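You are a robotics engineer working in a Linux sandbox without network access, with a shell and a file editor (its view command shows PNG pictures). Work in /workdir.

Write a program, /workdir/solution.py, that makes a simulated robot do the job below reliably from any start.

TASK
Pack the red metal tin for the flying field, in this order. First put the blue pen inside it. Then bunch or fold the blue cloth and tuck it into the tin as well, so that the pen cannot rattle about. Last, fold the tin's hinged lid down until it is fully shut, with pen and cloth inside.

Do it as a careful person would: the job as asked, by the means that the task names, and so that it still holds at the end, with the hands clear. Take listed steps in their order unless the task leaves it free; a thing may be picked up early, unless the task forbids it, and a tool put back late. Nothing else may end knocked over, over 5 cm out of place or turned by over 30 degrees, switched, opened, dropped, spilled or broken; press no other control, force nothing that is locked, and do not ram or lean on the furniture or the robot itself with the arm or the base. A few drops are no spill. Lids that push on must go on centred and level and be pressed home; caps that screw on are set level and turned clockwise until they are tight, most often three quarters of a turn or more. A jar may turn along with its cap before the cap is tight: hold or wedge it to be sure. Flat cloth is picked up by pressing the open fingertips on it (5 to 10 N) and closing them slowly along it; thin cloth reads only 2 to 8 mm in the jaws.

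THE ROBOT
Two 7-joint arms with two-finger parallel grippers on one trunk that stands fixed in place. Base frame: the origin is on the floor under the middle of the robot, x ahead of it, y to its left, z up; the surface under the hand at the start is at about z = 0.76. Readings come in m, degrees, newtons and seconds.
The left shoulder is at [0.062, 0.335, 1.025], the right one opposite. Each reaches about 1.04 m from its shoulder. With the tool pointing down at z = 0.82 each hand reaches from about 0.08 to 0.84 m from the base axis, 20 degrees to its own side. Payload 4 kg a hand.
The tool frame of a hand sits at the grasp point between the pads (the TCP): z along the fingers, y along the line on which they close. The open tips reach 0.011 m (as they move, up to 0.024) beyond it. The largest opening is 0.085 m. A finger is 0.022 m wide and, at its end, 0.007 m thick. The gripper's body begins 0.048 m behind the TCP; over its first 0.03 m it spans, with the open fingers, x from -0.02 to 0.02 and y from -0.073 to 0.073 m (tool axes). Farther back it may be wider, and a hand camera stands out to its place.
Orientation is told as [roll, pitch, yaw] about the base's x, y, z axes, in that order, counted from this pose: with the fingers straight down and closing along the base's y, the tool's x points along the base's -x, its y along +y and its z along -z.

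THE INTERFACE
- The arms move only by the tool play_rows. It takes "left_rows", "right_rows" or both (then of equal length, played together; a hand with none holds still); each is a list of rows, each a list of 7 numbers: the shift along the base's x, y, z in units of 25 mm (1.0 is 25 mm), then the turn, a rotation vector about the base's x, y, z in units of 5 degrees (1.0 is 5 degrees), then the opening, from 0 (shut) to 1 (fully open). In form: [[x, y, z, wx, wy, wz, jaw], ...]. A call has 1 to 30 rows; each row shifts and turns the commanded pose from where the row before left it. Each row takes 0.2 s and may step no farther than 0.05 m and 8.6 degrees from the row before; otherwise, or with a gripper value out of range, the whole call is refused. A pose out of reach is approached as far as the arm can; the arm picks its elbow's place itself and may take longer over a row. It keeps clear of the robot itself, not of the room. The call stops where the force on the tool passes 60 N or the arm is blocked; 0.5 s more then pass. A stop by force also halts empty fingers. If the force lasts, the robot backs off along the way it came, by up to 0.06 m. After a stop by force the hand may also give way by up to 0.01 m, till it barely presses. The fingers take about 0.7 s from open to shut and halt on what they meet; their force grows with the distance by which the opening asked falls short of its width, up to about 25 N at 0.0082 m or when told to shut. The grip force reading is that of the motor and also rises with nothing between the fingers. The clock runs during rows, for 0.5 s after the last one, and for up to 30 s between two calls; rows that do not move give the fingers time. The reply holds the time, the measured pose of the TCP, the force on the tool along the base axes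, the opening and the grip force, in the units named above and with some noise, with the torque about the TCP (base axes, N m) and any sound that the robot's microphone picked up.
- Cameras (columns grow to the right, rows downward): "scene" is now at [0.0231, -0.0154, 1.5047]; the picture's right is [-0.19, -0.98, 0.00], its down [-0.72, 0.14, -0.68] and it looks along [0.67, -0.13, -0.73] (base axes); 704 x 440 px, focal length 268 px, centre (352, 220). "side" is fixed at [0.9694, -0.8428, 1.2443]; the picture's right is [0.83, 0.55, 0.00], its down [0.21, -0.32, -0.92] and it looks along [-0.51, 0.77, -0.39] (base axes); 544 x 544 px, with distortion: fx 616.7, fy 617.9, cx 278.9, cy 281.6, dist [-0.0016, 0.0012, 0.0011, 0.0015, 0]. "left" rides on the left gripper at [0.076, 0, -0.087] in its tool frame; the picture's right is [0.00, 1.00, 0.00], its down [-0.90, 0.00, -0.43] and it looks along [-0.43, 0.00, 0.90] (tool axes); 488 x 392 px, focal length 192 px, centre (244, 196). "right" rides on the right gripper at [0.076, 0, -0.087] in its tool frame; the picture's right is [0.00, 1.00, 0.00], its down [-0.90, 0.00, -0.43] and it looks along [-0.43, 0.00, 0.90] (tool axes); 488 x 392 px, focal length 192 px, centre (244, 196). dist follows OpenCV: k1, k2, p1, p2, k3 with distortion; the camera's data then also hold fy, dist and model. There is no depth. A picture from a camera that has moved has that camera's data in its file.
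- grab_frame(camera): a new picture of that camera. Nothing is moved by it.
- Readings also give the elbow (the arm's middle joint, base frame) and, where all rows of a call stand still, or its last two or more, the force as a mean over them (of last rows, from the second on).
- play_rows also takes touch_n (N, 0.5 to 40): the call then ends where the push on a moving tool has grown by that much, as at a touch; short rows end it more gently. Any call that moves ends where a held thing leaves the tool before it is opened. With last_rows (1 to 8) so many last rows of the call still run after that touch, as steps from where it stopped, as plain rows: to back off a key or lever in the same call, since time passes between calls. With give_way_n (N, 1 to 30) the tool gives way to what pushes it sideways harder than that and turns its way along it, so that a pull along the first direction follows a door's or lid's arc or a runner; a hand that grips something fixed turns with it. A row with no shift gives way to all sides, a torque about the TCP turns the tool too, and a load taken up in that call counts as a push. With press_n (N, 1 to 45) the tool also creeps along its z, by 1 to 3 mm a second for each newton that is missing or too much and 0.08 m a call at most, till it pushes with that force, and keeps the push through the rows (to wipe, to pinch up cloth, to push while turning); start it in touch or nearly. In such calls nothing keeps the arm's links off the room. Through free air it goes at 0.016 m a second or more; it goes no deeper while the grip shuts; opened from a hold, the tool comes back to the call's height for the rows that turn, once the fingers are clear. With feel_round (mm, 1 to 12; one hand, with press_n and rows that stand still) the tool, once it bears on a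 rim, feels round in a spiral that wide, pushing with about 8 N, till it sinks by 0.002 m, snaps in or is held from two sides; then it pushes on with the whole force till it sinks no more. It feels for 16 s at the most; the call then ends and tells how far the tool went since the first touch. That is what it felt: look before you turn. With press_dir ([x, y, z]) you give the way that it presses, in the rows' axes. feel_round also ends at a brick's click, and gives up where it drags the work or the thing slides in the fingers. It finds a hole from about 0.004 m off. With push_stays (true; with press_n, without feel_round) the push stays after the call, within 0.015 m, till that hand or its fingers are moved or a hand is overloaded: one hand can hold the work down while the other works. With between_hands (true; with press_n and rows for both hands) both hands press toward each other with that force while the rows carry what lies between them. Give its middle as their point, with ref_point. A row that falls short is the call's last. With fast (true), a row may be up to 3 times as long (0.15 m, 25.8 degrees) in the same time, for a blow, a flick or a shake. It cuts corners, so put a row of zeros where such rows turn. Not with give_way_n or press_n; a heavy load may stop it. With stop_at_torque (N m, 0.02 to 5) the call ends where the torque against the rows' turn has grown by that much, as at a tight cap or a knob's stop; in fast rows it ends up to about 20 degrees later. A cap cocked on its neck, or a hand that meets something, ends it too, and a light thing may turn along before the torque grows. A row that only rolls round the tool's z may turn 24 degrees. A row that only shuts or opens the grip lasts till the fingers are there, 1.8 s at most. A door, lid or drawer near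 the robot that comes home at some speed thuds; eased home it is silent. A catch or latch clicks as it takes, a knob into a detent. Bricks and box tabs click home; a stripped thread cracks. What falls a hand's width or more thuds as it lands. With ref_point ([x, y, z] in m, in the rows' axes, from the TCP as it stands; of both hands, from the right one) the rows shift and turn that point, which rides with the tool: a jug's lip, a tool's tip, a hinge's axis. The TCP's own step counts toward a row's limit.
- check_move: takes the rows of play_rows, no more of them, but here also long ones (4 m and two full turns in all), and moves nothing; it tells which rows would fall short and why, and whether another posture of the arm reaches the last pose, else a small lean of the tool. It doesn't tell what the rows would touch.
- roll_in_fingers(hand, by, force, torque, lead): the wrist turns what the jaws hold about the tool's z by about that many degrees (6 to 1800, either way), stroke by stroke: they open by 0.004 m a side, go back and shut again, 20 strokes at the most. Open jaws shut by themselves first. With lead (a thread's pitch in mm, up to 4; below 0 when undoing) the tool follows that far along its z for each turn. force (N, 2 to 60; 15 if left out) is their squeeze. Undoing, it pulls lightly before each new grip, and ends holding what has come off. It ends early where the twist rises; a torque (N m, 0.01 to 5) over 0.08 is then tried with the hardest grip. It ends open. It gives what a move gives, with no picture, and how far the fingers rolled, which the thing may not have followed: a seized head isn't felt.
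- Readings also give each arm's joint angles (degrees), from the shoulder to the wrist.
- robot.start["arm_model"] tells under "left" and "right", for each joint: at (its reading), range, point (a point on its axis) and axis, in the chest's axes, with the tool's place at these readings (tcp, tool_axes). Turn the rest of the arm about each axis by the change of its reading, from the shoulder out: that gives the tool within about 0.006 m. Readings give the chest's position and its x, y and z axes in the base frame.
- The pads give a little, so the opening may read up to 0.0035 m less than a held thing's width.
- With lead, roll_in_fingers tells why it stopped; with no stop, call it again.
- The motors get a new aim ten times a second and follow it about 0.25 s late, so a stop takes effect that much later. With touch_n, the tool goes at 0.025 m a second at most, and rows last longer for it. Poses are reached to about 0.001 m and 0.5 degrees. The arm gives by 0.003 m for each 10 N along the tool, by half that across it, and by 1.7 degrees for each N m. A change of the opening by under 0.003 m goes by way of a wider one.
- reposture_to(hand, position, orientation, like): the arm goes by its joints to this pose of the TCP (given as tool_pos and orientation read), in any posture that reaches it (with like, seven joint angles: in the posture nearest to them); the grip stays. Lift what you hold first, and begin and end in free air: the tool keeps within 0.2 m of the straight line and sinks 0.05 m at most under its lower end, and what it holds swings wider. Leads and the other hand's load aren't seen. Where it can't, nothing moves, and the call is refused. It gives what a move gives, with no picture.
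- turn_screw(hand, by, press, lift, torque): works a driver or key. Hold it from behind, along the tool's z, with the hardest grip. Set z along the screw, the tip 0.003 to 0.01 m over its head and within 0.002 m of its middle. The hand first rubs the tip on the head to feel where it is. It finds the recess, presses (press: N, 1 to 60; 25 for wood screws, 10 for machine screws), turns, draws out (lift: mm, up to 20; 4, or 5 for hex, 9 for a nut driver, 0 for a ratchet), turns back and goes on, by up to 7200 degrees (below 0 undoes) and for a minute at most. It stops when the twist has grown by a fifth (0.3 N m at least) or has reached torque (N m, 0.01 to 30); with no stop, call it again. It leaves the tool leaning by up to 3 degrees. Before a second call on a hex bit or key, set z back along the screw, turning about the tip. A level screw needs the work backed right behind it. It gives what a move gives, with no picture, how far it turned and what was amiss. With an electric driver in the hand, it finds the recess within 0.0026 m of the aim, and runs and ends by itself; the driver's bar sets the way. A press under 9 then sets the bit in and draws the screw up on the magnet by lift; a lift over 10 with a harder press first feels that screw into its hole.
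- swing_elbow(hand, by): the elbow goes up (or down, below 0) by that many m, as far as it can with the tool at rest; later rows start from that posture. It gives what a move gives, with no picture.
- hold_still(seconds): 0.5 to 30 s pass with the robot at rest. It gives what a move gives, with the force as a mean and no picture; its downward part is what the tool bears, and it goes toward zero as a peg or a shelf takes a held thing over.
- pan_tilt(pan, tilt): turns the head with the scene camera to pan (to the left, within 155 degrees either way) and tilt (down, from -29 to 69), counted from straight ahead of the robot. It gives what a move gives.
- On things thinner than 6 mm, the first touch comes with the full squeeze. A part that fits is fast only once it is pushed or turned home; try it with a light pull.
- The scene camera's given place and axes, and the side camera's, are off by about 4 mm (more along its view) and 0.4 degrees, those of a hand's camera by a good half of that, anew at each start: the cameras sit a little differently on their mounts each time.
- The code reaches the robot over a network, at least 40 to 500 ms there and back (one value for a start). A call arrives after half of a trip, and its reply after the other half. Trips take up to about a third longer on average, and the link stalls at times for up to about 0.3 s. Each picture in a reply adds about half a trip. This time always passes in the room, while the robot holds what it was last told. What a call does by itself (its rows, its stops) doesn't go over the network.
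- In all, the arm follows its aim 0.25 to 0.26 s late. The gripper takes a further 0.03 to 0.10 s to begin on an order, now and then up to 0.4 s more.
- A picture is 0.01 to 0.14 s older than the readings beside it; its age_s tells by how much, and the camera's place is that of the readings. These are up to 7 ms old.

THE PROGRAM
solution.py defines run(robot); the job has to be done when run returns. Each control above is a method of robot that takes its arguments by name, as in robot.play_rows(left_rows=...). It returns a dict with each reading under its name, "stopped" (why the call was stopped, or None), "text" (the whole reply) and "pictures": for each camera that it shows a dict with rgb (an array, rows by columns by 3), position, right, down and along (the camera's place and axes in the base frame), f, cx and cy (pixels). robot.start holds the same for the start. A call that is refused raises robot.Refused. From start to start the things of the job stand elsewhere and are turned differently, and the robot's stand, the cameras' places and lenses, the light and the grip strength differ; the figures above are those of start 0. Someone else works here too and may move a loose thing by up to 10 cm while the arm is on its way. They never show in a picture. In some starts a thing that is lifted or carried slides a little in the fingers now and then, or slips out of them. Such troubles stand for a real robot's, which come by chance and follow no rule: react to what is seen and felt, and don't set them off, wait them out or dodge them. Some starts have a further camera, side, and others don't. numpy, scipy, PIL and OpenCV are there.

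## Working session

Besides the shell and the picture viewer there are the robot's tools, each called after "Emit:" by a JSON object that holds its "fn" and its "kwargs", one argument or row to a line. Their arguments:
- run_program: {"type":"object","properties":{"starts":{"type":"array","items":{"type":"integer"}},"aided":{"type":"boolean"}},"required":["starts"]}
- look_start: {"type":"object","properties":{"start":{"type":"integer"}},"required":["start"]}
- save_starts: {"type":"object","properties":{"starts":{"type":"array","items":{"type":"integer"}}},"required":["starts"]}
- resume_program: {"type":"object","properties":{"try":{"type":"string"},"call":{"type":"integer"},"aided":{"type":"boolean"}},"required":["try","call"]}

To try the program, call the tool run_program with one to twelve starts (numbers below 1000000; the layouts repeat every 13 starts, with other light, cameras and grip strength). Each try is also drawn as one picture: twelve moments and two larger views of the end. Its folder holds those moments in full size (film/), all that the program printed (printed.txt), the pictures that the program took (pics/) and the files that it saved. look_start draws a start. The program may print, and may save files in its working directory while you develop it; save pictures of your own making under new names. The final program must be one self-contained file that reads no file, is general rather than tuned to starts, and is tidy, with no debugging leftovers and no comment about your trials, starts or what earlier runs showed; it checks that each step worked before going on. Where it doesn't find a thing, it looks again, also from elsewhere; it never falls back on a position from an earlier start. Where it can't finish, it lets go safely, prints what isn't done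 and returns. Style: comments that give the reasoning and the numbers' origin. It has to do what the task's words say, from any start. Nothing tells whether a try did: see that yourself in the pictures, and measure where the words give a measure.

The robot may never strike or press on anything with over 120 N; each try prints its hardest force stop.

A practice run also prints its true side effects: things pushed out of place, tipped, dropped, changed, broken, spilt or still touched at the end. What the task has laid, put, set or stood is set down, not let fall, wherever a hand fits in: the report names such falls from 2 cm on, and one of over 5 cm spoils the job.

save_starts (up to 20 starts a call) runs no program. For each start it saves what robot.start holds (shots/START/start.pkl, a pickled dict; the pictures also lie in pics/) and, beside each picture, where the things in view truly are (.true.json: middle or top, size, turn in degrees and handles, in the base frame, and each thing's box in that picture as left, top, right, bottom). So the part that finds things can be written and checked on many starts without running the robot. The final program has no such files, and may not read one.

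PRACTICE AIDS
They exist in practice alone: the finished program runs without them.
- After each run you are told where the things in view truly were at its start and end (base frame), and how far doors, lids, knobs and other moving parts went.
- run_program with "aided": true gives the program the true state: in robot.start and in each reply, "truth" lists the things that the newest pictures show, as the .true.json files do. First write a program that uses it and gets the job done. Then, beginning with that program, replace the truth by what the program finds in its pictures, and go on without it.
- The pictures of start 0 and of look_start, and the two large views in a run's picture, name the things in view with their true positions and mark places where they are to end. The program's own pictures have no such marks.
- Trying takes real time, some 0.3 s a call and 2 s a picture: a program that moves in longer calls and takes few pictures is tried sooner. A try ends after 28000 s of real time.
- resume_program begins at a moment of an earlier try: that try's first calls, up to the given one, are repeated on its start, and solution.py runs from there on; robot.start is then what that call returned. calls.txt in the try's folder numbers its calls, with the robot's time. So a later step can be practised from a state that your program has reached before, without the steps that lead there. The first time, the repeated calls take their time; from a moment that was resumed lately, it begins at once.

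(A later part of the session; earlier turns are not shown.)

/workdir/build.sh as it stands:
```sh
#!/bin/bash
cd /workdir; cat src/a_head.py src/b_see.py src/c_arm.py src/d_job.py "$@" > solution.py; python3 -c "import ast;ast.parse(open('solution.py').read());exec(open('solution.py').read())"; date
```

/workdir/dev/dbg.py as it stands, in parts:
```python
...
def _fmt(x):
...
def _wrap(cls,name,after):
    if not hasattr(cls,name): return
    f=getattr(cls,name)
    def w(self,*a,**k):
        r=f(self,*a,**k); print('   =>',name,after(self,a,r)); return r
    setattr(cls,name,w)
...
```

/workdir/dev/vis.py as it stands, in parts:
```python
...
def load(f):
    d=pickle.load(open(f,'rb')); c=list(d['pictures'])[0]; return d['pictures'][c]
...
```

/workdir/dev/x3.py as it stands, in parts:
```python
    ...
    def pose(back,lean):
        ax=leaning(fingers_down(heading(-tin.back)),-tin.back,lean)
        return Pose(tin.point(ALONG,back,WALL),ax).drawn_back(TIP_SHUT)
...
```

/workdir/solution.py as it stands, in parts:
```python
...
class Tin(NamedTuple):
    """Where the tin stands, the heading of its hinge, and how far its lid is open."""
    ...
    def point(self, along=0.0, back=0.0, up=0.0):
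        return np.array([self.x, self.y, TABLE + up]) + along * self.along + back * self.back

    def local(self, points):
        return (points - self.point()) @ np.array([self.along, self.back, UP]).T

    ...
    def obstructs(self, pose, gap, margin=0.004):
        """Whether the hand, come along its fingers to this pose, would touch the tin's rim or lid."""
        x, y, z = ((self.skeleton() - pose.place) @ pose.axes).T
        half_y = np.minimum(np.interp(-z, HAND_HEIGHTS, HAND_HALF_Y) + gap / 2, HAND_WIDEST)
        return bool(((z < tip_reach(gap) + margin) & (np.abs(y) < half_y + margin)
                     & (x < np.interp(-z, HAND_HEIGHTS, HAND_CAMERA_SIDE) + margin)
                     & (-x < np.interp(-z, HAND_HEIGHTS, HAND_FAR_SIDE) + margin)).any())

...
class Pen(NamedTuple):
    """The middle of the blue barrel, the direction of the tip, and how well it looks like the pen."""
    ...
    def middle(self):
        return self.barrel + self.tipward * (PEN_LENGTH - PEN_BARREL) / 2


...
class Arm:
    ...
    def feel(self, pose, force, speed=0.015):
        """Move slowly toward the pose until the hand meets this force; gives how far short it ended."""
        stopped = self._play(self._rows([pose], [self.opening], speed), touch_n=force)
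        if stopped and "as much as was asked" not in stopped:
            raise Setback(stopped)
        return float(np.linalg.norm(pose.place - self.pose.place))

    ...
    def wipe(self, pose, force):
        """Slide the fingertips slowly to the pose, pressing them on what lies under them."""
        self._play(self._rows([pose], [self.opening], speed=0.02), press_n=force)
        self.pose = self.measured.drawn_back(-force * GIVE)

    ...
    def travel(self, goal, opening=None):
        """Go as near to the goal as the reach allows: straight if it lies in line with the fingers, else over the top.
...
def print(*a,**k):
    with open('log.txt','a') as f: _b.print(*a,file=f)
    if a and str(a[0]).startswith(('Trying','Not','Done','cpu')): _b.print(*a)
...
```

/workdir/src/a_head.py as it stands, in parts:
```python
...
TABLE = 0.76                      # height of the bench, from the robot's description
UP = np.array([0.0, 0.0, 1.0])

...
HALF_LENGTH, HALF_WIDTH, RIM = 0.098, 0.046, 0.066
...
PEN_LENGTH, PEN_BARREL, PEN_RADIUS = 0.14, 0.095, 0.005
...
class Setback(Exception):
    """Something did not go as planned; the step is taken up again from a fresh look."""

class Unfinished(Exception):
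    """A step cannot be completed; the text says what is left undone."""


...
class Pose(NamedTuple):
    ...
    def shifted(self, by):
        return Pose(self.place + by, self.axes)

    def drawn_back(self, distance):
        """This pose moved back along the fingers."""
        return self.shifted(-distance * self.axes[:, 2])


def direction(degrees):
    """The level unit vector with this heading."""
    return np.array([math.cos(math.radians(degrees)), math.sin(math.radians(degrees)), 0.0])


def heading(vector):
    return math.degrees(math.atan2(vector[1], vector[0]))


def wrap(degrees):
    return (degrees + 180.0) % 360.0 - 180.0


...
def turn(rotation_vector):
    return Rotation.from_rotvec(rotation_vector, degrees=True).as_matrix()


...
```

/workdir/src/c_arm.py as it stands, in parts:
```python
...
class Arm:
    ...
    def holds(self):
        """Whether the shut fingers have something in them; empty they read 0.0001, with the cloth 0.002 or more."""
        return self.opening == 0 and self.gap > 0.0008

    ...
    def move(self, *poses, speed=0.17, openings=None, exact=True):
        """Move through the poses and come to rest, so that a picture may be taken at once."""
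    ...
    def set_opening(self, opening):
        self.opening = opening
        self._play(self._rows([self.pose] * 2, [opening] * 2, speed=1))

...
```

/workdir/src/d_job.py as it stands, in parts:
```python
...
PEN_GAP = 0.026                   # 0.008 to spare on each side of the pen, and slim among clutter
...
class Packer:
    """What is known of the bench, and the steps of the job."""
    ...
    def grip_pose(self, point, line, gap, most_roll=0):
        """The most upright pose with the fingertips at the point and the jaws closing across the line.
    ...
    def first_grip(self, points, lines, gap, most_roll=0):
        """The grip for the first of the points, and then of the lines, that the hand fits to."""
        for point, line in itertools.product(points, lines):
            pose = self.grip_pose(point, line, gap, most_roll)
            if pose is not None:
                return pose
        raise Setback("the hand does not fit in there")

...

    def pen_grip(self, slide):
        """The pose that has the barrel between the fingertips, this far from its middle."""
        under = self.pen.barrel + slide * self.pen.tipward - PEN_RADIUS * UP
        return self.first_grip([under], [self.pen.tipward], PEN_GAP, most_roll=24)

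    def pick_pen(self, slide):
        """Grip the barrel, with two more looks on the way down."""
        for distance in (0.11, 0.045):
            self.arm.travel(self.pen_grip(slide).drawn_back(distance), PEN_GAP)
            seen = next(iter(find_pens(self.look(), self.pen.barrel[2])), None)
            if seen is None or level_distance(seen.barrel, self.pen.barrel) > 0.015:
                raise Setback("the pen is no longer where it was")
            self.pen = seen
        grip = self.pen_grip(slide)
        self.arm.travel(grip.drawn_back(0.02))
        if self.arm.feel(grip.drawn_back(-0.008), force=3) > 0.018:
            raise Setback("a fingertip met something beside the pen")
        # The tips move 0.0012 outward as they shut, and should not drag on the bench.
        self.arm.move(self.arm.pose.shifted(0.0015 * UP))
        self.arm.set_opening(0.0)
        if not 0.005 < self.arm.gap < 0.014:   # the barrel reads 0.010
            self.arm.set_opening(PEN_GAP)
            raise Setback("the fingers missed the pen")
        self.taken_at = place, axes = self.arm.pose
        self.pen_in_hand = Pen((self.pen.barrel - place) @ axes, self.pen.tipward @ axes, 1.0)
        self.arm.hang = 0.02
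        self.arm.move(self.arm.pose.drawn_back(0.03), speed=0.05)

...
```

```bash
cd /workdir && sed -n 270,520p src/d_job.py; ls dev; cat xb.sh; cat dev/x6.py; cat dev/x1.py; cat dev/dbg.py
```

```text
            slid = steps[blue].max() - 0.002 - PEN_BARREL / 2   # growing the mask adds 0.002
            self.pen_in_hand = held._replace(barrel=held.barrel + slid * outward)

    def lower_pen(self):
        """Lay the pen along the middle of the tin's floor."""
        def deep_pose():
            # Tip down by 8 degrees, so that the pen's long end is at the floor when it is let go.
            held = self.pen_in_hand
            droop = math.degrees(math.asin(held.tipward[2]))
            return self.deep_pose(-held.middle[0], np.clip(math.copysign(1, held.tipward[0]) * (8 - droop), -20, 20))

        self.see_held_pen(self.hover_over_tin(deep_pose))
        self.set_into_tin(deep_pose, force=2.5)

    def pen_shows_in_tin(self, view):
        """Whether the barrel is seen lying on the tin's floor, where it has room for 35 degrees of turn."""
        for pen in find_pens(view, TABLE + WALL + PEN_RADIUS):
            along, back, _ = np.abs(self.tin.local(pen.barrel))
            if along < HALF_LENGTH - 0.035 and back < HALF_WIDTH and abs(pen.tipward @ self.tin.along) > 0.75:
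                return True
        return False

    def put_pen(self, attempt):
        """One round: unless the pen is seen in the tin, take it from where it is and lay it in."""
        if not self.arm.holds():
            if self.pen_in_hand is not None:
                self.pen_near, self.pen_in_hand = self.arm.pose.place, None   # it left the hand about here
                if self.pen_shows_in_tin(self.hover_over_tin(self.deep_pose)):
                    return True
            self.find_pen()
            if self.pen_shows_in_tin(self.look()):
                return True
            # After two misses, something may be in the fingertips' way.
            self.pick_pen(slide=(0.0, 0.0, 0.02, -0.015)[attempt % 4])
        self.lower_pen()
        return False

    # ------------------------------------------------------------ the cloth

    def cloth_in(self, view):
        return next((patch for patch in find_cloths(view)
                     if all(level_distance(patch.middle, other) > 0.06 for other in self.other_blue)), None)

    def find_cloth(self):
        """The cloth as seen from straight above."""
        def candidates():
            if self.cloth_near is not None:
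                yield self.cloth_near
            yield from (cloth.middle for cloth in map(self.cloth_in, self.look_around()) if cloth is not None)

        for place in candidates():
            for _ in range(3):   # a patch at the picture's edge is followed until all of it shows
                cloth = self.cloth_in(self.look_down(place, self.arm.outward(place)))
                if cloth is None:
                    break
                if cloth.whole or level_distance(cloth.middle, place) < 0.02:
                    self.cloth_near = cloth.middle
                    return cloth
                place = cloth.middle
        raise Unfinished("the cloth was not found")

    def gather_cloth(self, grip, gap):
        """Press the open fingertips on the cloth with 7 N, shut them along it, and lift it a little."""
        self.arm.travel(grip.drawn_back(0.02), gap)
        self.arm.feel(grip.drawn_back(-0.012), force=4)
        self.arm.gather(force=7)
        self.taken_at, self.cloth_taken = self.arm.pose, True
        self.arm.hang = 0.09          # 0.06 if held by its middle, more if not
        self.arm.move(self.arm.pose.drawn_back(0.05), speed=0.05)
        if not self.arm.holds():
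            raise Setback("the fingers missed the cloth")

    def pick_cloth(self):
        """Gather the cloth on the bench: at its middle and across its length, which bunches it into a roll."""
        def grip_on(cloth):
            away = direction(heading(cloth.middle - self.tin.point()))
            return self.first_grip([cloth.middle + by * away for by in (0, 0.015, 0.03, 0.045)],
                                   [turn(by * UP) @ cloth.lengthwise for by in (0, 20, -20, 45, -45, 90)], FULL_GAP)

        cloth = self.find_cloth()
        self.arm.travel(grip_on(cloth).drawn_back(0.12), FULL_GAP)
        seen = self.cloth_in(self.look())
        if seen is None or level_distance(seen.middle, cloth.middle) > 0.04:
            raise Setback("the cloth is no longer where it was")
        self.gather_cloth(grip_on(seen if seen.whole else cloth), FULL_GAP)

    def pick_cloth_from_rim(self, spot):
        """Gather the cloth along the rim, the one firm thing under a part that hangs out."""
        if abs(spot.inward @ self.tin.along) > 0.5:
            # On an end wall the hand has to keep toward the front, away from the lid.
            places = [(math.copysign(HALF_LENGTH, spot.along), np.clip(spot.back, -0.015, most))
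                      for most in (0.015, 0, -0.015)]
        else:
            places = [(np.clip(spot.along, -0.065, 0.065), -HALF_WIDTH)]
        points = [self.tin.point(*place, RIM + 0.005) for place in places]
        self.gather_cloth(self.first_grip(points, [spot.inward], PINCH_GAP), PINCH_GAP)

    def floor_grip(self, along, back, gap):
        """A pose with the fingertips on the tin's floor, as near to the place as the hand fits.

        Only with its jaws closing about along the tin's length does it get down to the floor.
        """
        points = [self.tin.point(np.clip(along, 2 * inset - HALF_LENGTH, HALF_LENGTH - 2 * inset),
                                 np.clip(back, inset - HALF_WIDTH, HALF_WIDTH - inset), WALL)
                  for inset in np.arange(0.016, HALF_WIDTH, 0.004)]
        lines = [turn(by * UP) @ self.tin.back for by in (0, 10, -10, 20, -20)]
        return self.first_grip(points, lines, gap, most_roll=0 if gap else 16)

    def pick_cloth_from_tin(self, view):
        """Gather the cloth on the tin's floor; closing along the tin's length, the jaws cannot take the pen."""
        pixels = np.argwhere(self.tin.mouth(view) & view.bluish & ~view.pen)[:, ::-1]
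        along, back, _ = self.tin.local(view.at_height(pixels.mean(0), TABLE + 0.02))
        self.gather_cloth(self.floor_grip(along, back, PINCH_GAP), PINCH_GAP)

    def tuck_cloth(self, spot):
        """Bring down a fold that stands up a wall: press on the cloth at its foot and draw it 0.04 inward."""
        start = self.floor_grip(spot.along, spot.back, 0.0)
        tips = start.drawn_back(-TIP_SHUT).place
        end = self.floor_grip(*self.tin.local(tips + 0.04 * spot.inward)[:2], 0.0)
        self.arm.travel(start.drawn_back(0.11), 0.0)
        if self.refit_tin(self.look()) is None:
            raise Setback("the tin is no longer under the hand")
        self.arm.feel(start.drawn_back(0.025), force=4, speed=0.025)
        if self.arm.feel(start.drawn_back(-0.004), force=4) > 0.03:   # the pen with folds over it is 0.02 high
            raise Setback("the hand met something on its way into the tin")
        self.arm.wipe(end.shifted((self.arm.pose.place[2] - start.place[2]) * UP), force=4)

    def put_cloth(self, attempt):
        """One round: unless the cloth is seen packed over the pen, tuck it down, or take it up and push it in."""
        if not self.cloth_taken:
            self.pick_cloth()
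        elif not self.arm.holds():
            self.cloth_near, self.arm.hang = self.arm.pose.place, 0.0   # it left the hand about here
            views = self.look_from_corners()
            # In the later rounds, only what would stop the lid is put right.
            early = attempt < ATTEMPTS / 2
            standing = cloth_on_rim(self.tin, views, self.fold_margin if early else -WALL / 2)
            hanging = cloth_on_rim(self.tin, views, margin=0.003)
            if cloth_share(self.tin, views) < 0.1:
                self.pick_cloth()
            elif hanging and hanging.back < HALF_WIDTH:   # at the back, the lid keeps the hand off the rim
                self.pick_cloth_from_rim(hanging)
            elif hanging or standing:
                self.tuck_cloth(hanging or standing)
                return False
            elif early and all(map(self.pen_shows_in_tin, views)):
                self.pick_cloth_from_tin(views[0])
            else:
                return True
        self.hover_over_tin(self.deep_pose)
        self.set_into_tin(self.deep_pose, force=4)
        return False

    # ------------------------------------------------------------ the lid

    def straddle(self, angle, spare=0.0):
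        """The pose and opening that have the tab between the pads with the lid at this angle, or None.

        The fingers lean to the front more and more as the lid comes down, as far as the
        reach allows. The spare opening goes to the front pad.
        """
        tin = self.tin
        side = self.arm.outer_side(tin.point(), tin.along)
        for lean in LID_LEAN * (1 - angle / 90) + np.array(sorted(range(-45, 46), key=abs)):
            slant = math.radians(90 - lean - angle)
            if abs(slant) > math.radians(LID_SLANT):
                continue
            # The pads' places across the jaws, counted from the end of the tab's underside.
            aslant = TAB_INSET * math.tan(slant)
            front = min(aslant, 0) - FRONT_PLAY - spare
            back = max(aslant, 0) + TAB_THICKNESS / math.cos(slant) + BACK_PLAY
            gap = 0.004 * math.ceil((back - front) / 0.004)   # on changes under 0.003 the fingers would jerk
            axes = leaning(fingers_down(heading(side)), -tin.back, lean)
            tips = tin.on_lid(angle, TAB_END) + TAB_INSET * axes[:, 2] + (front + gap / 2) * tin.spoke(180 - lean)
            pose = Pose(tips, axes).drawn_back(tip_reach(gap))
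            if self.arm.reaches(pose):
                return pose, gap
        return None

    def swing_lid(self, goal):
        """Lead the lid by its tab to this angle; the last degrees go slowly, to ease it home."""
        arm = self.arm
        angles = np.linspace(self.tin.lid, goal, 35)
        steps = [self.straddle(angles[0], spare=0.01), *map(self.straddle, angles)]
        steps = list(itertools.takewhile(bool, steps))   # out of reach of the rest, the lid sinks by itself
        if len(steps) < len(angles) / 2:
            raise Unfinished("the lid is out of reach")
        poses, gaps = zip(*steps)
        arm.travel(poses[0].drawn_back(0.07), gaps[0])
        if self.refit_tin(self.look()) is None:
            raise Setback("the tin is no longer under the hand")
        if arm.feel(poses[0], force=2.5, speed=0.025) > 0.005:
            raise Setback("a fingertip met the lid")
        arm.move(*poses[1:-3], speed=0.04, openings=gaps[1:-3])
        arm.move(*poses[-3:], speed=0.004, openings=gaps[-3:])
        arm.set_opening(min(gaps[-1] + 0.02, FULL_GAP))
        arm.move(arm.nearest_reachable(arm.pose.drawn_back(0.06)), speed=0.06, exact=False)
        self.tin = self.tin._replace(lid=goal)

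    def press_lid(self):
        """Press the lid home near its free edge, with 4 N."""
        press = self.first_grip([self.tin.point(0, -0.02, RIM + LID_SHEET + 0.005)], [self.tin.along], 0.0)
        self.arm.travel(press.drawn_back(0.025), 0.0)
        self.arm.feel(press.drawn_back(-0.01), force=4)

    def shut_lid(self, attempt):
        """One round: lead the lid down and press it; it is shut if it lies level and no cloth sticks out."""
        if self.lid_blocked:
            self.swing_lid(LID_OPEN)
            self.lid_blocked = False
            self.fold_margin -= 0.003
            self.persist(self.put_cloth, "the cloth out from under the lid")
        elif attempt:
            self.find_tin()
        if self.tin.lid > 20:
            self.swing_lid(0.0)
        self.press_lid()
        views = self.look_from_corners()
        if abs(self.tin.lid) < 2 and not cloth_on_rim(self.tin, views, margin=0.004):   # the fit is good to 0.7 degrees
            return True
        self.lid_blocked = self.tin.lid <= 20
        return False

    # ------------------------------------------------------------ the end

    def clear_hands(self):
        """Set down what is still held where it was taken, and leave the hand open above the bench."""
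        if self.arm.holds() and self.taken_at is not None:
            self.arm.travel(self.taken_at.drawn_back(0.06))
            self.arm.feel(self.taken_at, force=3)
            self.arm.set_opening(PEN_GAP)
        self.arm.withdraw()
        self.arm.move(self.arm.raised(self.arm.pose, TABLE + 0.35), openings=[PEN_GAP])


def run(robot):
    packer = Packer(robot)
    to_do = [(packer.put_pen, "the pen into the tin"), (packer.put_cloth, "the cloth into the tin"),
             (packer.shut_lid, "the lid shut")]
    try:
        packer.prepare()
        while to_do:
            packer.persist(*to_do[0])
            to_do.pop(0)
        print("Done: the pen and the cloth are in the tin, and its lid is shut.")
    except (Unfinished, Setback, robot.Refused) as trouble:
        print(f"Not done: getting {', '.join(goal for _, goal in to_do)} ({trouble}).")
    try:
        packer.clear_hands()
    except (Setback, robot.Refused) as trouble:
        print(f"The hand could not be drawn clear ({trouble}).")
base0.py
dbg.py
e1.py
e2.py
e3.py
fit.py
reach.py
t1.py
t2.py
vis.py
x0.py
x1.py
x2.py
x3.py
x4.py
x5.py
x6.py
#!/bin/bash
# xb.sh file 'python settings'
cd /workdir; echo "$2" > /tmp/set.py; ./build.sh dev/dbg.py dev/x0.py /tmp/set.py dev/$1.py
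# drop the pen (or the cloth) once, somewhere along its way
_hov=Packer.hover_over_tin; _state={'n':0}
def _hover(self,deep_pose):
    a=self.arm
    if a.holds() and _state['n']<DROPS and (self.cloth_taken==(WHAT=='cloth')):
        _state['n']+=1
        rng=np.random.default_rng(int(self.tin.x*1e6)); f=rng.uniform(*RANGE)
        a.withdraw()
        s=a.raised(a.pose,CLEAR_HEIGHT+a.hang); e=a.raised(deep_pose().drawn_back(0.19),CLEAR_HEIGHT+a.hang)
        tw=a.twist(s)+f*(a.twist(e)-a.twist(s)); place=s.place+f*(e.place-s.place)
        a.move(s,Pose(place,fingers_down(a.outward(place)+tw)))
        a.set_opening(0.02); a.set_opening(0.0)
        _b.print('dropped at %.2f'%f,np.round(place,3))
        raise Setback('dropped')
    return _hov(self,deep_pose)
Packer.hover_over_tin=_hover
if WHAT=='pen': Packer.put_cloth=lambda s,a:True
else: Packer.put_pen=lambda s,a:True
if not LID: Packer.shut_lid=lambda s,a:True
def run(robot):
    P=_resume(robot,START); a=P.arm
    if DROP is not None:
        a.move(a.pose.shifted(DROP[0]*P.tin.along+DROP[1]*P.tin.back+DROP[2]*UP)); a.set_opening(0.02)
    P.cloth_taken=True
    here=a.pose; P.find_tin(); a.travel(here)
    if LID!='first': P.persist(P.put_cloth,'cloth')
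    if LID: P.persist(P.shut_lid,'lid')


# ======== development hooks
import pickle, time as _time, builtins as _b
def print(*a,**k):
    with open('log.txt','a') as f: _b.print(*a,file=f)
    if a and str(a[0]).startswith(('Trying','Not','Done','cpu')): _b.print(*a)
_T={}
def _short(name):
    t=_T.get(name)
    if not t: return ''
    if 'corners' in t and 'battery tin' in _T:
        b=_T['battery tin']; L=Tin(b['centre'][0],b['centre'][1],b['yaw'],0).local(np.array([t['centre']]+t['corners']))
        return 'cloth:'+' '.join('%d,%d,%d'%tuple(np.round(r*1000)) for r in L)+f" top{round((t['top_z']-TABLE)*1000)}"
    return f"{name[-5:]}:{t['centre']}"+''.join(f" {k}={t[k]}" for k in('yaw','tilt','now','top_z') if k in t)
class _Spy:
    def __init__(s,r):
        s._r=r; s.start=r.start; s.Refused=r.Refused; s.n=0
        for t in r.start.get('truth') or []: _T[t['name']]=t
    def __getattr__(s,name):
        f=getattr(s._r,name)
        def g(**k):
            rep=f(**k); s.n+=1
            for t in rep.get('truth') or []: _T[t['name']]=t
            import inspect
            who='<'.join(fr.function for fr in inspect.stack(0)[1:7] if fr.function not in('_play','run','_run0','w','<module>','<listcomp>','<genexpr>') and 'solution' in fr.filename)
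            h='left' if ('left_rows' in k or k.get('hand')=='left') else 'right'
            if name=='grab_frame':
                print(f"#{s.n} pic {k['camera']} {who}",*[_short(n) for n in('blue pen','battery tin','battery tin lid','lint-free cloth')])
            elif name=='check_move': print(f"#{s.n} check",rep['text'])
            else:
                print(f"#{s.n} t{rep['time']} {who} {h[0]}",rep[h+'_tool_pos'],[round(x) for x in rep[h+'_orientation']],'F',rep[h+'_wrist_force'],'g',rep[h+'_finger_gap'],round(rep[h+'_finger_force']),[round(x) for x in rep[h+'_joint angles']],(rep['stopped'] or '').replace('the force on the tool changed by as much as was asked; the commanded pose now lies on the row\'s line, as far along as the tool got','TOUCH'),rep.get('heard') or '')
            return rep
        return g
def _fmt(x):
    if isinstance(x,Tin): return f"Tin({x.x:.4f},{x.y:.4f},{x.yaw:.1f},{x.lid:.1f})"
    if isinstance(x,Pen): return f"Pen(mid {np.round(x.middle,4)},{heading(-x.tipward):.1f},{x.likeness:.2f})"
    if isinstance(x,Cloth): return f"Cloth({np.round(x.middle,3)},{heading(x.lengthwise):.0f},L{x.length:.3f},A{x.area:.4f},{x.whole})"
    if isinstance(x,list) and len(x)>2 and isinstance(x[0],tuple): return f'{len(x)}x'+_fmt(np.round(np.mean(x,0),3))
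    if isinstance(x,(list,tuple)): return '['+' '.join(_fmt(y) for y in x)+']'
    if isinstance(x,np.ndarray): return str(np.round(x,4))
    if isinstance(x,float): return f'{x:.4f}'
    return str(x)[:60]
def _wrap(cls,name,after):
    if not hasattr(cls,name): return
    f=getattr(cls,name)
    def w(self,*a,**k):
        r=f(self,*a,**k); print('   =>',name,after(self,a,r)); return r
    setattr(cls,name,w)
_wrap(Packer,'find_tin',lambda s,a,r:_fmt(s.tin)+_fmt(s.mount))
_wrap(Packer,'refit_tin',lambda s,a,r:_fmt(r)+' match '+' '.join('%.2f'%tin_match(r or s.tin,v) for v in a))
_wrap(Packer,'find_pen',lambda s,a,r:_fmt(s.pen))
_wrap(Packer,'cloth_in',lambda s,a,r:_fmt(r))
_wrap(Packer,'see_held_pen',lambda s,a,r:_fmt(s.pen_in_hand))
for _n in('pen_shows_in_tin','overhang','lid_is_shut','cloth_share','lid_angle','survey_cloth'): _wrap(Packer,_n,lambda s,a,r:_fmt(r))
_fp=find_pens
def find_pens(*a,**k):
    r=_fp(*a,**k); print('   => pens',_fmt(r)); return r
_cs,_cr=cloth_share,cloth_on_rim
def cloth_share(*a):
    r=_cs(*a); print('   => share %.2f'%r); return r
def cloth_on_rim(tin,*a,**k):
    r=_cr(tin,*a,**k); print('   => on_rim',a[1:],k,r and np.round([r.along,r.back],3)); return r
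_run0=run
def run(robot):
    t=_time.process_time()
    _run0(_Spy(robot)); print('cpu',_time.process_time()-t)
```

```bash
cd /workdir && ls runs | tail -30; cat pl.sh pc.sh; cat dev/x0.py; ./pc.sh 025_start13 | cut -c1-220 | tail -60
```

```text
016_start5
016_start6
016_start7
016_start8
017_start4
017_start5
017_start7
017_start8
018_start4
018_start5
018_start8
019_start5
019_start7
019_start8
020_start8
021_start8
022_start11
023_start2
023_start5
023_start7
023_start8
024_start7
025_start13
025_start14
025_start15
025_start16
025_start17
025_start19
025_start22
025_start24
#!/bin/bash
# compact log: pl.sh RUN from to
sed -E -e 's/e pen:/P/; s/y tin:/T/; s/n lid:\[[^]]*\]//; s/cloth:/C/; s/tilt=[0-9]*//g; s/<(put_pen|put_cloth|persist|shut_lid)//g; s/move<//; s/travel<//; s/look<//; s/stopped in row [0-9]* \(right hand\): //; s/, /,/g; s/  +/ /g; s/(g [0-9.]+ [0-9]+) \[[-0-9,]*\]/\1/; s/pic right //' runs/$1*/log.txt | cut -c1-220 | sed -n "${2:-1},${3:-999}p"
#!/bin/bash
./pl.sh $1 | grep -vE "withdraw|^#[0-9]+ t[0-9.]+ look_down|refit_tin Tin|take_view" | sed -E 's/P\[[^]]*\] yaw=[-0-9.]* //; s/look_down<look_from_corners<//; s/<<lambda>//' | awk '{k=$0; sub(/^#[0-9]+ /,"",k); if(k!=last) print; last=k}' | cut -c1-170 | sed -n "${2:-1},${3:-999}p"


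# ======== resume harness
def _resume(robot,start):
    s=pickle.load(open(f'/workdir/shots/{start}/start.pkl','rb'))
    spy=_Spy(robot); rep=spy.hold_still(seconds=0.5)
    spy.start=dict(s); spy.start.update(rep); spy.start['arm_model']=s['arm_model']
    P=Packer(spy); spy.grab_frame(camera='scene'); spy.grab_frame(camera='right')
    t=_T['battery tin']; P.tin=Tin(t['centre'][0],t['centre'][1],t['yaw'],_T['battery tin lid']['now'])
    if P.arm.gap<0.012: P.arm.opening=0.0
    return P
 => pens [Pen(mid [ 0.4576 -0.1346 0.7675],174.1,0.98)]
 => pen_shows_in_tin False
Trying again: the hand does not fit in there.
#35 look_down<find_pen T[0.369,-0.062,0.793] yaw=-9.0 now=102.0 C74,-257,1 158,-338,1 129,-155,1 -12,-178,1 17,-362,1 top3
 => pens [Pen(mid [ 0.4585 -0.1327 0.765 ],175.9,0.96)]
#37 look_down<find_pen T[0.369,-0.062,0.793] yaw=-9.0 now=102.0 C74,-257,1 158,-338,1 129,-155,1 -12,-178,1 17,-362,1 top3
 => pens [Pen(mid [ 0.4572 -0.1339 0.765 ],174.2,0.98)]
 => find_pen Pen(mid [ 0.4572 -0.1339 0.765 ],174.2,0.98)
#38 look T[0.369,-0.062,0.793] yaw=-9.0 now=102.0 C74,-257,1 158,-338,1 129,-155,1 -12,-178,1 17,-362,1 top3
 => pens [Pen(mid [ 0.4572 -0.1344 0.7675],174.1,0.97)]
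 => pen_shows_in_tin False
Trying again: the hand does not fit in there.
#40 look_down<find_pen T[0.369,-0.062,0.793] yaw=-9.0 now=102.0 C74,-257,1 158,-338,1 129,-155,1 -12,-178,1 17,-362,1 top3
 => pens [Pen(mid [ 0.4581 -0.1325 0.765 ],176.0,0.97)]
#42 look_down<find_pen T[0.369,-0.062,0.793] yaw=-9.0 now=102.0 C74,-257,1 158,-338,1 129,-155,1 -12,-178,1 17,-362,1 top3
 => pens [Pen(mid [ 0.4575 -0.134 0.765 ],174.1,0.98)]
 => find_pen Pen(mid [ 0.4575 -0.134 0.765 ],174.1,0.98)
#43 look T[0.369,-0.062,0.793] yaw=-9.0 now=102.0 C74,-257,1 158,-338,1 129,-155,1 -12,-178,1 17,-362,1 top3
 => pens [Pen(mid [ 0.4572 -0.1345 0.7675],174.1,0.98)]
 => pen_shows_in_tin False
Trying again: the hand does not fit in there.
#45 look_down<find_pen T[0.369,-0.062,0.793] yaw=-9.0 now=102.0 C74,-257,1 158,-338,1 129,-155,1 -12,-178,1 17,-362,1 top3
 => pens [Pen(mid [ 0.4578 -0.1325 0.765 ],176.0,0.98)]
#47 look_down<find_pen T[0.369,-0.062,0.793] yaw=-9.0 now=102.0 C74,-257,1 158,-338,1 129,-155,1 -12,-178,1 17,-362,1 top3
 => pens [Pen(mid [ 0.4574 -0.1343 0.765 ],174.0,0.97)]
 => find_pen Pen(mid [ 0.4574 -0.1343 0.765 ],174.0,0.97)
#48 look T[0.369,-0.062,0.793] yaw=-9.0 now=102.0 C74,-257,1 158,-338,1 129,-155,1 -12,-178,1 17,-362,1 top3
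 => pens [Pen(mid [ 0.4568 -0.1347 0.7675],174.0,0.97)]
 => pen_shows_in_tin False
Trying again: the hand does not fit in there.
#50 look_down<find_pen T[0.369,-0.062,0.793] yaw=-9.0 now=102.0 C74,-257,1 158,-338,1 129,-155,1 -12,-178,1 17,-362,1 top3
 => pens [Pen(mid [ 0.4576 -0.1323 0.765 ],175.9,0.98)]
#52 look_down<find_pen T[0.369,-0.062,0.793] yaw=-9.0 now=102.0 C74,-257,1 158,-338,1 129,-155,1 -12,-178,1 17,-362,1 top3
 => pens [Pen(mid [ 0.4578 -0.1343 0.765 ],174.0,0.98)]
 => find_pen Pen(mid [ 0.4578 -0.1343 0.765 ],174.0,0.98)
#53 look T[0.369,-0.062,0.793] yaw=-9.0 now=102.0 C74,-257,1 158,-338,1 129,-155,1 -12,-178,1 17,-362,1 top3
 => pens [Pen(mid [ 0.4575 -0.1347 0.7675],174.1,0.97)]
 => pen_shows_in_tin False
Trying again: the hand does not fit in there.
#55 look_down<find_pen T[0.369,-0.062,0.793] yaw=-9.0 now=102.0 C74,-257,1 158,-338,1 129,-155,1 -12,-178,1 17,-362,1 top3
 => pens [Pen(mid [ 0.4585 -0.1324 0.765 ],176.0,0.97)]
#57 look_down<find_pen T[0.369,-0.062,0.793] yaw=-9.0 now=102.0 C74,-257,1 158,-338,1 129,-155,1 -12,-178,1 17,-362,1 top3
 => pens [Pen(mid [ 0.4575 -0.1343 0.765 ],174.0,0.98)]
 => find_pen Pen(mid [ 0.4575 -0.1343 0.765 ],174.0,0.98)
#58 look T[0.369,-0.062,0.793] yaw=-9.0 now=102.0 C74,-257,1 158,-338,1 129,-155,1 -12,-178,1 17,-362,1 top3
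 => pens [Pen(mid [ 0.4575 -0.1347 0.7675],174.2,0.97)]
 => pen_shows_in_tin False
Trying again: the hand does not fit in there.
#60 look_down<find_pen T[0.369,-0.062,0.793] yaw=-9.0 now=102.0 C74,-257,1 158,-338,1 129,-155,1 -12,-178,1 17,-362,1 top3
 => pens [Pen(mid [ 0.4581 -0.1327 0.765 ],175.7,0.98)]
#62 look_down<find_pen T[0.369,-0.062,0.793] yaw=-9.0 now=102.0 C74,-257,1 158,-338,1 129,-155,1 -12,-178,1 17,-362,1 top3
 => pens [Pen(mid [ 0.4572 -0.1341 0.765 ],174.0,0.98)]
 => find_pen Pen(mid [ 0.4572 -0.1341 0.765 ],174.0,0.98)
#63 look T[0.369,-0.062,0.793] yaw=-9.0 now=102.0 C74,-257,1 158,-338,1 129,-155,1 -12,-178,1 17,-362,1 top3
 => pens [Pen(mid [ 0.4569 -0.1345 0.7675],174.2,0.98)]
 => pen_shows_in_tin False
Trying again: the hand does not fit in there.
Not done: getting the pen into the tin,the cloth into the tin,the lid shut (8 attempts did not get the pen into the tin).
#64 t109.4 clear_hands r [0.3722,-0.2244,1.1105] [0,0,-152] F [0.2,-0.2,0.4] g 0.0261 0 
cpu 4.573635553
```

```bash
cd /workdir && python3 - <<'EOF'
import re
p='src/d_job.py'; s=open(p).read()
old=s[s.index('    def pen_grip(self, slide):'):s.index('    def pick_pen(self, slide):')]
new='''    def pen_grip(self, slide):
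        """The pose that has the barrel between the fingertips, this far from its middle."""
        under = self.pen.barrel + slide * self.pen.tipward - PEN_RADIUS * UP
        return self.first_grip([under], [self.pen.tipward], PEN_GAP, most_roll=8)

    def draw_pen_out(self):
        """Free a pen that lies too near the tin for the jaws: press on it and slide it 0.07 along its length."""
        pen, from_tin = self.pen, self.pen.barrel - self.tin.point()
        if np.linalg.norm(from_tin) > 0.22 or pen.barrel[2] > TABLE + 0.02:
            raise Setback("the pen cannot be reached where it lies")
        away, aside = (line * math.copysign(1, line @ from_tin) for line in (pen.tipward, np.cross(UP, pen.tipward)))
        if (pen.middle + 0.07 * away)[0] < BENCH_EDGE + 0.04:
            away = -away
        # The fingertips are 0.022 wide, so they still bear on the pen from 0.007 beside it.
        start = self.first_grip([pen.barrel + PEN_RADIUS * UP + by * aside for by in (0.003, 0.007)], [aside], 0.0)
        self.arm.travel(start.drawn_back(0.02), 0.0)
        self.arm.feel(start.drawn_back(-0.006), force=2)
        self.arm.wipe(self.arm.pose.shifted(0.07 * away), force=2)

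'''
s=s.replace(old,new)
s=s.replace('''            # After two misses, something may be in the fingertips' way.
            self.pick_pen(slide=(0.0, 0.0, 0.02, -0.015)[attempt % 4])
''','''            try:   # after two misses, something may be in the fingertips' way, so the grip is moved along
                self.pick_pen(slide=(0.0, 0.0, 0.02, -0.015)[attempt % 4])
            except NoRoom:
                self.draw_pen_out()
                return False
''')
s=s.replace('raise Setback("the hand does not fit in there")','raise NoRoom("the hand does not fit in there")')
open(p,'w').write(s)
p='src/a_head.py'; s=open(p).read()
s=s.replace('''class Unfinished(Exception):''','''class NoRoom(Setback):
    """No pose for a grip is both in reach and clear of the tin."""


class Unfinished(Exception):''')
s=s.replace('''UP = np.array''','''BENCH_EDGE = 0.265                # x of its near edge, measured in the head camera's pictures
UP = np.array''',1)
open(p,'w').write(s)
EOF
cat dev/reach.py | head -40
cat > dev/near.py <<'EOF'
import sys,pickle,json,numpy as np,glob
sys.path.insert(0,'/workdir')
from solution import *
class R: pass
import collections
for st in range(13):
    s=pickle.load(open(f'/workdir/shots/{st}/start.pkl','rb')); r=R(); r.start=s
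    P=Packer(r)
    T={}
    for f in glob.glob(f'/workdir/shots/{st}/pics/*.true.json'):
        j=json.load(open(f)); j=j['things'] if isinstance(j,dict) and 'things' in j else j
        for t in j: T[t['name']]=t
    t=T['battery tin']; P.tin=Tin(t['centre'][0],t['centre'][1],t['yaw'],102.)
    rng=np.random.default_rng(st); c=collections.Counter(); bad=[]
    for k in range(60):
        while True:
            a,b=rng.uniform(-0.2,0.2),rng.uniform(-0.15,0.15); d=direction(rng.uniform(0,360)) if k%2 else turn(rng.normal()*8*UP)@P.tin.along*rng.choice([-1,1])
            pen=Pen(P.tin.point(a,b,PEN_RADIUS),d,1)
            L=np.abs(P.tin.local(pen.middle+np.linspace(-.07,.07,15)[:,None]*d))
            if not((L[:,0]<HALF_LENGTH+.005)&(L[:,1]<HALF_WIDTH+.005)).any() and pen.middle[0]>0.28: break
        n=0
        while True:
            P.pen=pen
            try: P.pen_grip(0); res=n; break
            except NoRoom: pass
            if n>=4: res='loop'; break
            from_tin=pen.barrel-P.tin.point()
            away, aside = (line * math.copysign(1, line @ from_tin) for line in (pen.tipward, np.cross(UP, pen.tipward)))
            if (pen.middle + 0.07 * away)[0] < BENCH_EDGE + 0.04: away=-away
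            try: start = P.first_grip([pen.barrel + PEN_RADIUS * UP + by * aside for by in (0.003, 0.007)], [aside], 0.0)
            except NoRoom: res='noroom'; break
            if any(P.tin.obstructs(start.shifted(x*away),0.0,margin=0) for x in(0.02,0.045,0.07)): res='hit'; break
            pen=pen._replace(barrel=pen.barrel+0.07*away); n+=1
        c[res]+=1
        if isinstance(res,str): bad.append((res,round(a*1000),round(b*1000),round(wrap(heading(d)-P.tin.yaw))))
    print(st,dict(c),bad[:6])
EOF
./build.sh && time python3 dev/near.py
```

```text
import sys,json,pickle,glob,time
sys.path.insert(0,'/workdir')
exec(''.join(open(f'/workdir/src/{n}.py').read() for n in('a_head','b_see','c_arm','d_job')))
class R: pass
def setup(s):
    r=R(); r.start=pickle.load(open(f'/workdir/shots/{s}/start.pkl','rb'))
    T={}
    for f in glob.glob(f'/workdir/shots/{s}/pics/*.true.json'):
        d=json.load(open(f))
        for t in (d if isinstance(d,list) else d['things']): T[t['name']]=t
    return Packer(r),T['battery tin']
if __name__=='__main__':
  for s in range(13):
    P,t=setup(s); out=[]
    for k in range(13):
        d=np.zeros(2) if k==0 else 0.1*direction(k*30)[:2]
        P.tin=Tin(t['centre'][0]+d[0],t['centre'][1]+d[1],t['yaw'],102)
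        st=list(itertools.takewhile(bool,[(P.straddle(a),a) if P.straddle(a) else None for a in np.linspace(102,0,35)]))
        try: P.deep_pose(); dp=''
        except Unfinished: dp='!'
        out.append(('X' if not st else '%d/%d'%(st[-1][1],math.degrees(math.asin(st[-1][0][0].axes[:,2]@P.tin.back))))+dp)
    P.tin=Tin(t['centre'][0],t['centre'][1],t['yaw'],102); t0=time.time(); fg=[]
    for al,bk,gap in((0,.04,0),(-.045,.04,0),(.08,.04,0),(.03,-.04,0),(.092,0,0),(.03,.01,PINCH_GAP)):
        try: p=P.floor_grip(al,bk,gap); fg.append('%d,%d'%tuple(np.round(P.tin.local(p.drawn_back(-tip_reach(gap)).place)[:2]*1000)))
        except Setback: fg.append('X')
    print(s,t['centre'][:2],t['yaw'],*out,'|',*fg,'%.1fs'%(time.time()-t0))
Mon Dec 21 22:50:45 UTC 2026
0 {1: 9, 0: 42, 'hit': 1, 'noroom': 4, 'loop': 1, 2: 2, 3: 1} [('hit', 17, -60, -172), ('noroom', 60, 57, -2), ('loop', -92, 109, 0), ('noroom', -73, 63, -172), ('noroom', 3, 87, 42), ('noroom', 36, 59, 180)]
1 {0: 56, 1: 2, 2: 2} []
2 {1: 7, 0: 46, 'noroom': 4, 'loop': 1, 2: 1, 'hit': 1} [('noroom', 72, 105, 69), ('noroom', -109, 57, 37), ('noroom', 130, 14, 122), ('loop', 91, 122, -2), ('hit', -17, -67, -12), ('noroom', -93, 70, -9)]
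3 {0: 33, 1: 11, 'noroom': 9, 'hit': 2, 4: 1, 'loop': 1, 2: 3} [('noroom', -11, 82, 161), ('noroom', -81, 73, 50), ('noroom', 73, 96, -56), ('hit', 103, 114, 11), ('noroom', 18, 62, 169), ('loop', 19, 126, -7)]
4 {0: 38, 'noroom': 6, 3: 1, 'loop': 5, 1: 7, 'hit': 3} [('noroom', -113, 58, 78), ('noroom', -47, 72, 176), ('loop', 78, -53, 180), ('loop', 1, 120, 10), ('noroom', 114, 38, 120), ('noroom', 53, 86, -24)]
5 {0: 45, 'noroom': 8, 'loop': 1, 3: 2, 1: 2, 'hit': 2} [('noroom', -70, 92, 169), ('noroom', -49, 90, 177), ('noroom', -44, 89, 33), ('loop', 89, 93, -3), ('noroom', 2, 68, -3), ('noroom', -42, 85, 12)]
6 {0: 41, 2: 5, 1: 9, 'noroom': 1, 'hit': 1, 'loop': 3} [('noroom', -121, 22, -116), ('hit', -21, -72, 171), ('loop', 99, -86, 177), ('loop', 14, -79, 168), ('loop', 19, -72, -174)]
7 {2: 4, 1: 5, 0: 46, 'loop': 2, 'noroom': 1, 'hit': 2} [('loop', -14, 125, 0), ('loop', -123, 128, 178), ('noroom', 36, 55, 4), ('hit', -62, 134, 157), ('hit', -167, 76, 159)]
8 {0: 49, 2: 2, 'noroom': 4, 1: 4, 'loop': 1} [('noroom', -77, 85, -165), ('noroom', 59, 61, 177), ('noroom', -59, 85, -174), ('noroom', -30, 93, -160), ('loop', 125, 68, 85)]
9 {3: 2, 0: 39, 1: 9, 'noroom': 3, 2: 5, 'loop': 2} [('noroom', 107, 52, 105), ('noroom', -71, 66, 178), ('noroom', 29, 88, 41), ('loop', 99, -57, -177), ('loop', 23, 120, -177)]
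10 {0: 34, 1: 8, 'noroom': 15, 'loop': 1, 2: 2} [('noroom', -142, 74, 179), ('noroom', -174, 40, -116), ('loop', -192, -33, 106), ('noroom', -156, 99, -1), ('noroom', 90, 73, -58), ('noroom', -122, 84, -150)]
11 {0: 42, 1: 5, 2: 1, 'noroom': 12} [('noroom', -83, 68, -166), ('noroom', 112, 128, 89), ('noroom', -42, 124, 77), ('noroom', -64, 75, -1), ('noroom', -2, 114, -9), ('noroom', -38, 71, -12)]
12 {0: 45, 1: 7, 2: 2, 'loop': 3, 'noroom': 3} [('loop', -89, 88, -175), ('noroom', -26, 81, 164), ('loop', -84, -77, 3), ('loop', -82, 92, 0), ('noroom', -61, 86, 172), ('noroom', 99, 54, -179)]
real	0m23.973s
user	0m24.087s
sys	0m0.072s
```

```bash
cd /workdir && python3 - <<'EOF'
p='src/d_job.py'; s=open(p).read()
old=s[s.index('    def draw_pen_out(self):'):s.index('    def pick_pen(self, slide):')]
new='''    def way_out_for_pen(self):
        """For a pen too near the tin for the jaws: where to press on it, and the shortest slide that frees it.

        It is slid along its length, since sideways it would roll from under the fingers.
        """
        pen = self.pen
        aside = np.cross(UP, pen.tipward)
        aside *= math.copysign(1, aside @ (pen.barrel - self.tin.point()))
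        # The fingertips are 0.022 wide, so they still bear on the pen from 0.007 beside it.
        points = [pen.barrel + PEN_RADIUS * UP + along * pen.tipward + by * aside
                  for along in (0, 0.04, -0.03) for by in (0.003, 0.007)]
        presses = list(filter(None, (self.grip_pose(point, aside, 0.0) for point in points)))
        for distance, sign, press in itertools.product(np.arange(0.04, 0.23, 0.02), (1, -1), presses):
            slide = sign * distance * pen.tipward
            if ((pen.middle + slide)[0] > BENCH_EDGE + 0.04
                    and self.grip_pose(pen.barrel + 0.8 * slide - PEN_RADIUS * UP, pen.tipward, PEN_GAP)
                    and not any(self.tin.obstructs(press.shifted(by), 0.0) for by in np.linspace(0, slide, 8))):
                return press, slide
        raise Setback("the pen cannot be reached where it lies")

    def draw_pen_out(self):
        """Press lightly on the pen with the shut fingers, and slide it to where it can be gripped."""
        press, slide = self.way_out_for_pen()
        self.arm.travel(press.drawn_back(0.02), 0.0)
        self.arm.feel(press.drawn_back(-0.006), force=2)
        self.arm.wipe(self.arm.pose.shifted(slide), force=2)

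'''
s=s.replace(old,new); open(p,'w').write(s)
p='dev/near.py'; s=open(p).read()
a=s.index("            from_tin=pen"); b=s.index("        c[res]+=1")
s=s[:a]+'''            try: press,slide=P.way_out_for_pen()
            except Setback: res='noroom'; break
            pen=pen._replace(barrel=pen.barrel+slide); n+=1
'''+s[b:]
open(p,'w').write(s)
EOF
./build.sh && time python3 dev/near.py
```

```text
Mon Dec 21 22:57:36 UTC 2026
0 {1: 13, 0: 42, 'noroom': 5} [('noroom', 17, -60, -172), ('noroom', 60, 57, -2), ('noroom', -92, 109, 0), ('noroom', -73, 63, -172), ('noroom', 36, 59, 180)]
1 {0: 56, 1: 4} []
2 {1: 11, 0: 46, 'noroom': 3} [('noroom', -109, 57, 37), ('noroom', 91, 122, -2), ('noroom', -93, 70, -9)]
3 {0: 33, 1: 15, 'noroom': 12} [('noroom', 64, 129, 5), ('noroom', -81, 73, 50), ('noroom', 73, 96, -56), ('noroom', 103, 114, 11), ('noroom', 99, 76, -8), ('noroom', 18, 62, 169)]
4 {0: 38, 1: 13, 'noroom': 9} [('noroom', 78, -53, 180), ('noroom', 114, 38, 120), ('noroom', 50, -92, 169), ('noroom', 74, 69, 0), ('noroom', 107, 73, -175), ('noroom', 9, -88, -18)]
5 {0: 45, 'noroom': 11, 1: 4} [('noroom', -70, 92, 169), ('noroom', -49, 90, 177), ('noroom', -44, 89, 33), ('noroom', 89, 93, -3), ('noroom', 2, 68, -3), ('noroom', -42, 85, 12)]
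6 {0: 41, 1: 17, 'noroom': 2} [('noroom', 99, -86, 177), ('noroom', 14, -79, 168)]
7 {1: 10, 0: 46, 'noroom': 4} [('noroom', -123, 128, 178), ('noroom', 36, 55, 4), ('noroom', -62, 134, 157), ('noroom', -167, 76, 159)]
8 {0: 49, 1: 7, 'noroom': 4} [('noroom', -77, 85, -165), ('noroom', 59, 61, 177), ('noroom', -59, 85, -174), ('noroom', -30, 93, -160)]
9 {'noroom': 6, 0: 39, 1: 15} [('noroom', 86, 125, 3), ('noroom', 82, -60, -167), ('noroom', 107, 52, 105), ('noroom', -71, 66, 178), ('noroom', 29, 88, 41), ('noroom', 99, -57, -177)]
10 {0: 34, 1: 16, 'noroom': 10} [('noroom', -174, 40, -116), ('noroom', -192, -33, 106), ('noroom', -156, 99, -1), ('noroom', 90, 73, -58), ('noroom', -122, 84, -150), ('noroom', -116, 92, 39)]
11 {0: 42, 1: 7, 'noroom': 11} [('noroom', -83, 68, -166), ('noroom', -113, -55, 128), ('noroom', 112, 128, 89), ('noroom', -64, 75, -1), ('noroom', -2, 114, -9), ('noroom', -38, 71, -12)]
12 {0: 45, 1: 11, 'noroom': 4} [('noroom', -89, 88, -175), ('noroom', -26, 81, 164), ('noroom', -61, 86, 172), ('noroom', 99, 54, -179)]
real	1m22.245s
user	1m22.270s
sys	0m0.117s
```

```bash
cd /workdir && grep -h "dropped at" runs/025_*/printed.txt; ./xb.sh x6 'WHAT="pen";DROPS=1;RANGE=(0.1,0.9);LID=False'
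```

```text
dropped at 0.84 [ 0.413 -0.117  1.005]
dropped at 0.43 [ 0.562 -0.193  1.005]
dropped at 0.73 [ 0.52  -0.024  1.005]
dropped at 0.83 [ 0.413 -0.015  1.005]
dropped at 0.64 [ 0.497 -0.195  1.005]
dropped at 0.55 [ 0.548 -0.158  1.005]
dropped at 0.15 [ 0.66  -0.259  1.005]
dropped at 0.48 [ 0.558 -0.15   1.005]
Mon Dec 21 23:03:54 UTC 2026
```

Emit:
{"fn": "run_program", "kwargs": {
  "starts": [13],
  "aided": true
}}

```text
start 13: the program ran to its end; ended at 111 s after 57 calls; force stops 0; side effects: none; picture: runs/026_start13/film.png
truly, at the start (base frame, m): blue pen middle [0.808, -0.251, 0.765], turned -163.0 degrees; battery tin middle [0.369, -0.062, 0.793], turned -9.0 degrees; lint-free cloth middle [0.402, -0.327, 0.761]; battery tin lid middle [0.379, -0.001, 0.878], turned to 102.0 degrees (shut 0.0, open 102.0); third propeller nut middle [0.578, -0.455, 0.869], turned -90.0 degrees; third motor middle [0.578, -0.455, 0.834], turned to 0.0 degrees (shut 0.0, open 360.0); servo tester mains plug middle [0.685, 0.11, 0.785], turned -90.0 degrees; cell checker middle [0.675, -0.025, 0.77], turned -78.0 degrees; servo tester mains cord middle [0.644, 0.149, 0.77]; bench scale tare button middle [0.566, 0.216, 0.779], slid to -0.0 (shut 0.0, open 0.002); usb supply plug middle [0.63, -0.14, 0.783], turned -90.0 degrees; servo tester knob middle [0.78, 0.122, 0.786], turned to 90.0 degrees (shut 0.0, open 180.0); yellow battery power plug middle [0.717, -0.491, 0.825], turned -6.0 degrees; drone power socket middle [0.715, -0.512, 0.828], turned -6.0 degrees; servo tester switch middle [0.775, 0.165, 0.791], turned to -22.0 degrees (shut -22.0, open 22.0); fireproof charging mat middle [0.775, -0.005, 0.762], turned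 -90.0 degrees
truly, at the end (base frame, m): blue pen middle [0.374, -0.046, 0.768], turned 173.0 degrees; battery tin middle [0.369, -0.062, 0.793], turned -9.0 degrees; lint-free cloth middle [0.402, -0.327, 0.761]; battery tin lid middle [0.379, -0.001, 0.878], turned to 102.0 degrees (shut 0.0, open 102.0); usb supply plug middle [0.63, -0.14, 0.783], turned -90.0 degrees
truly, parts that move: battery tin lid turns from 0 (shut) to 102 (open) degrees: 102 at the start, 102 to 102 on the way, 102 at the end; third motor turns from 0 (shut) to 360 (open) degrees: 0 at the start, 0 to 0 on the way, 0 at the end; bench scale tare button slides from 0 (shut) to 2 (open) mm: -0 at the start, -0 to -0 on the way, -0 at the end; servo tester knob turns from 0 (shut) to 180 (open) degrees: 90 at the start, 90 to 90 on the way, 90 at the end; servo tester switch turns from -22 (shut) to 22 (open) degrees: -22 at the start, -22 to -22 on the way, -22 at the end; notebook cover turns from 0 (shut) to 180 (open) degrees: -0 at the start, -0 to -0 on the way, -0 at the end; top drawer unit drawer slides from 0 (shut) to 455 (open) mm: 0 at the start, 0 to 0 on the way, 0 at the end
dropped at 0.24 [ 0.627 -0.224  1.005]
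Trying again: dropped.
Done: the pen and the cloth are in the tin, and its lid is shut.
cpu 3.637446577
```

```bash
cd /workdir && cat > dev/x7.py <<'EOF'
# put the pen down close to the tin, from as low as the hand fits
_hov=Packer.hover_over_tin; _state={'n':0}
def _hover(self,deep_pose):
    a=self.arm
    if a.holds() and _state['n']<1:
        _state['n']+=1
        al,bk,rot=SPOTS[int(round(self.tin.yaw/2.0)*2)] if int(round(self.tin.yaw/2.0)*2) in SPOTS else min(SPOTS.items(),key=lambda kv:abs(wrap(kv[0]-self.tin.yaw)))[1]
        line=turn(rot*UP)@self.tin.along
        for up in np.arange(0.005,0.25,0.005):
            pose=self.grip_pose(self.tin.point(al,bk,up),line,0.02,most_roll=24)
            if pose is not None: break
        a.travel(pose.drawn_back(0.1)); a.move(pose,speed=0.05)
        a.set_opening(0.02); a.move(pose.drawn_back(0.1)); a.set_opening(0.0)
        _b.print('dropped from %.3f'%up)
        raise Setback('dropped')
    return _hov(self,deep_pose)
Packer.hover_over_tin=_hover
Packer.put_cloth=lambda s,a:True
Packer.shut_lid=lambda s,a:True
_wrap(Packer,'way_out_for_pen',lambda s,a,r:_fmt(np.round(s.tin.local(s.pen.barrel),3))+_fmt(r[1])+_fmt(r[0].axes[:,2]))
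EOF
./xb.sh x7 'SPOTS={-9:(0.03,-0.06,0),163:(0.0,-0.062,0),49:(0.115,0.0,90),91:(0.0,-0.06,0)}'
```

```text
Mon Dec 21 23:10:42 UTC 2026
```

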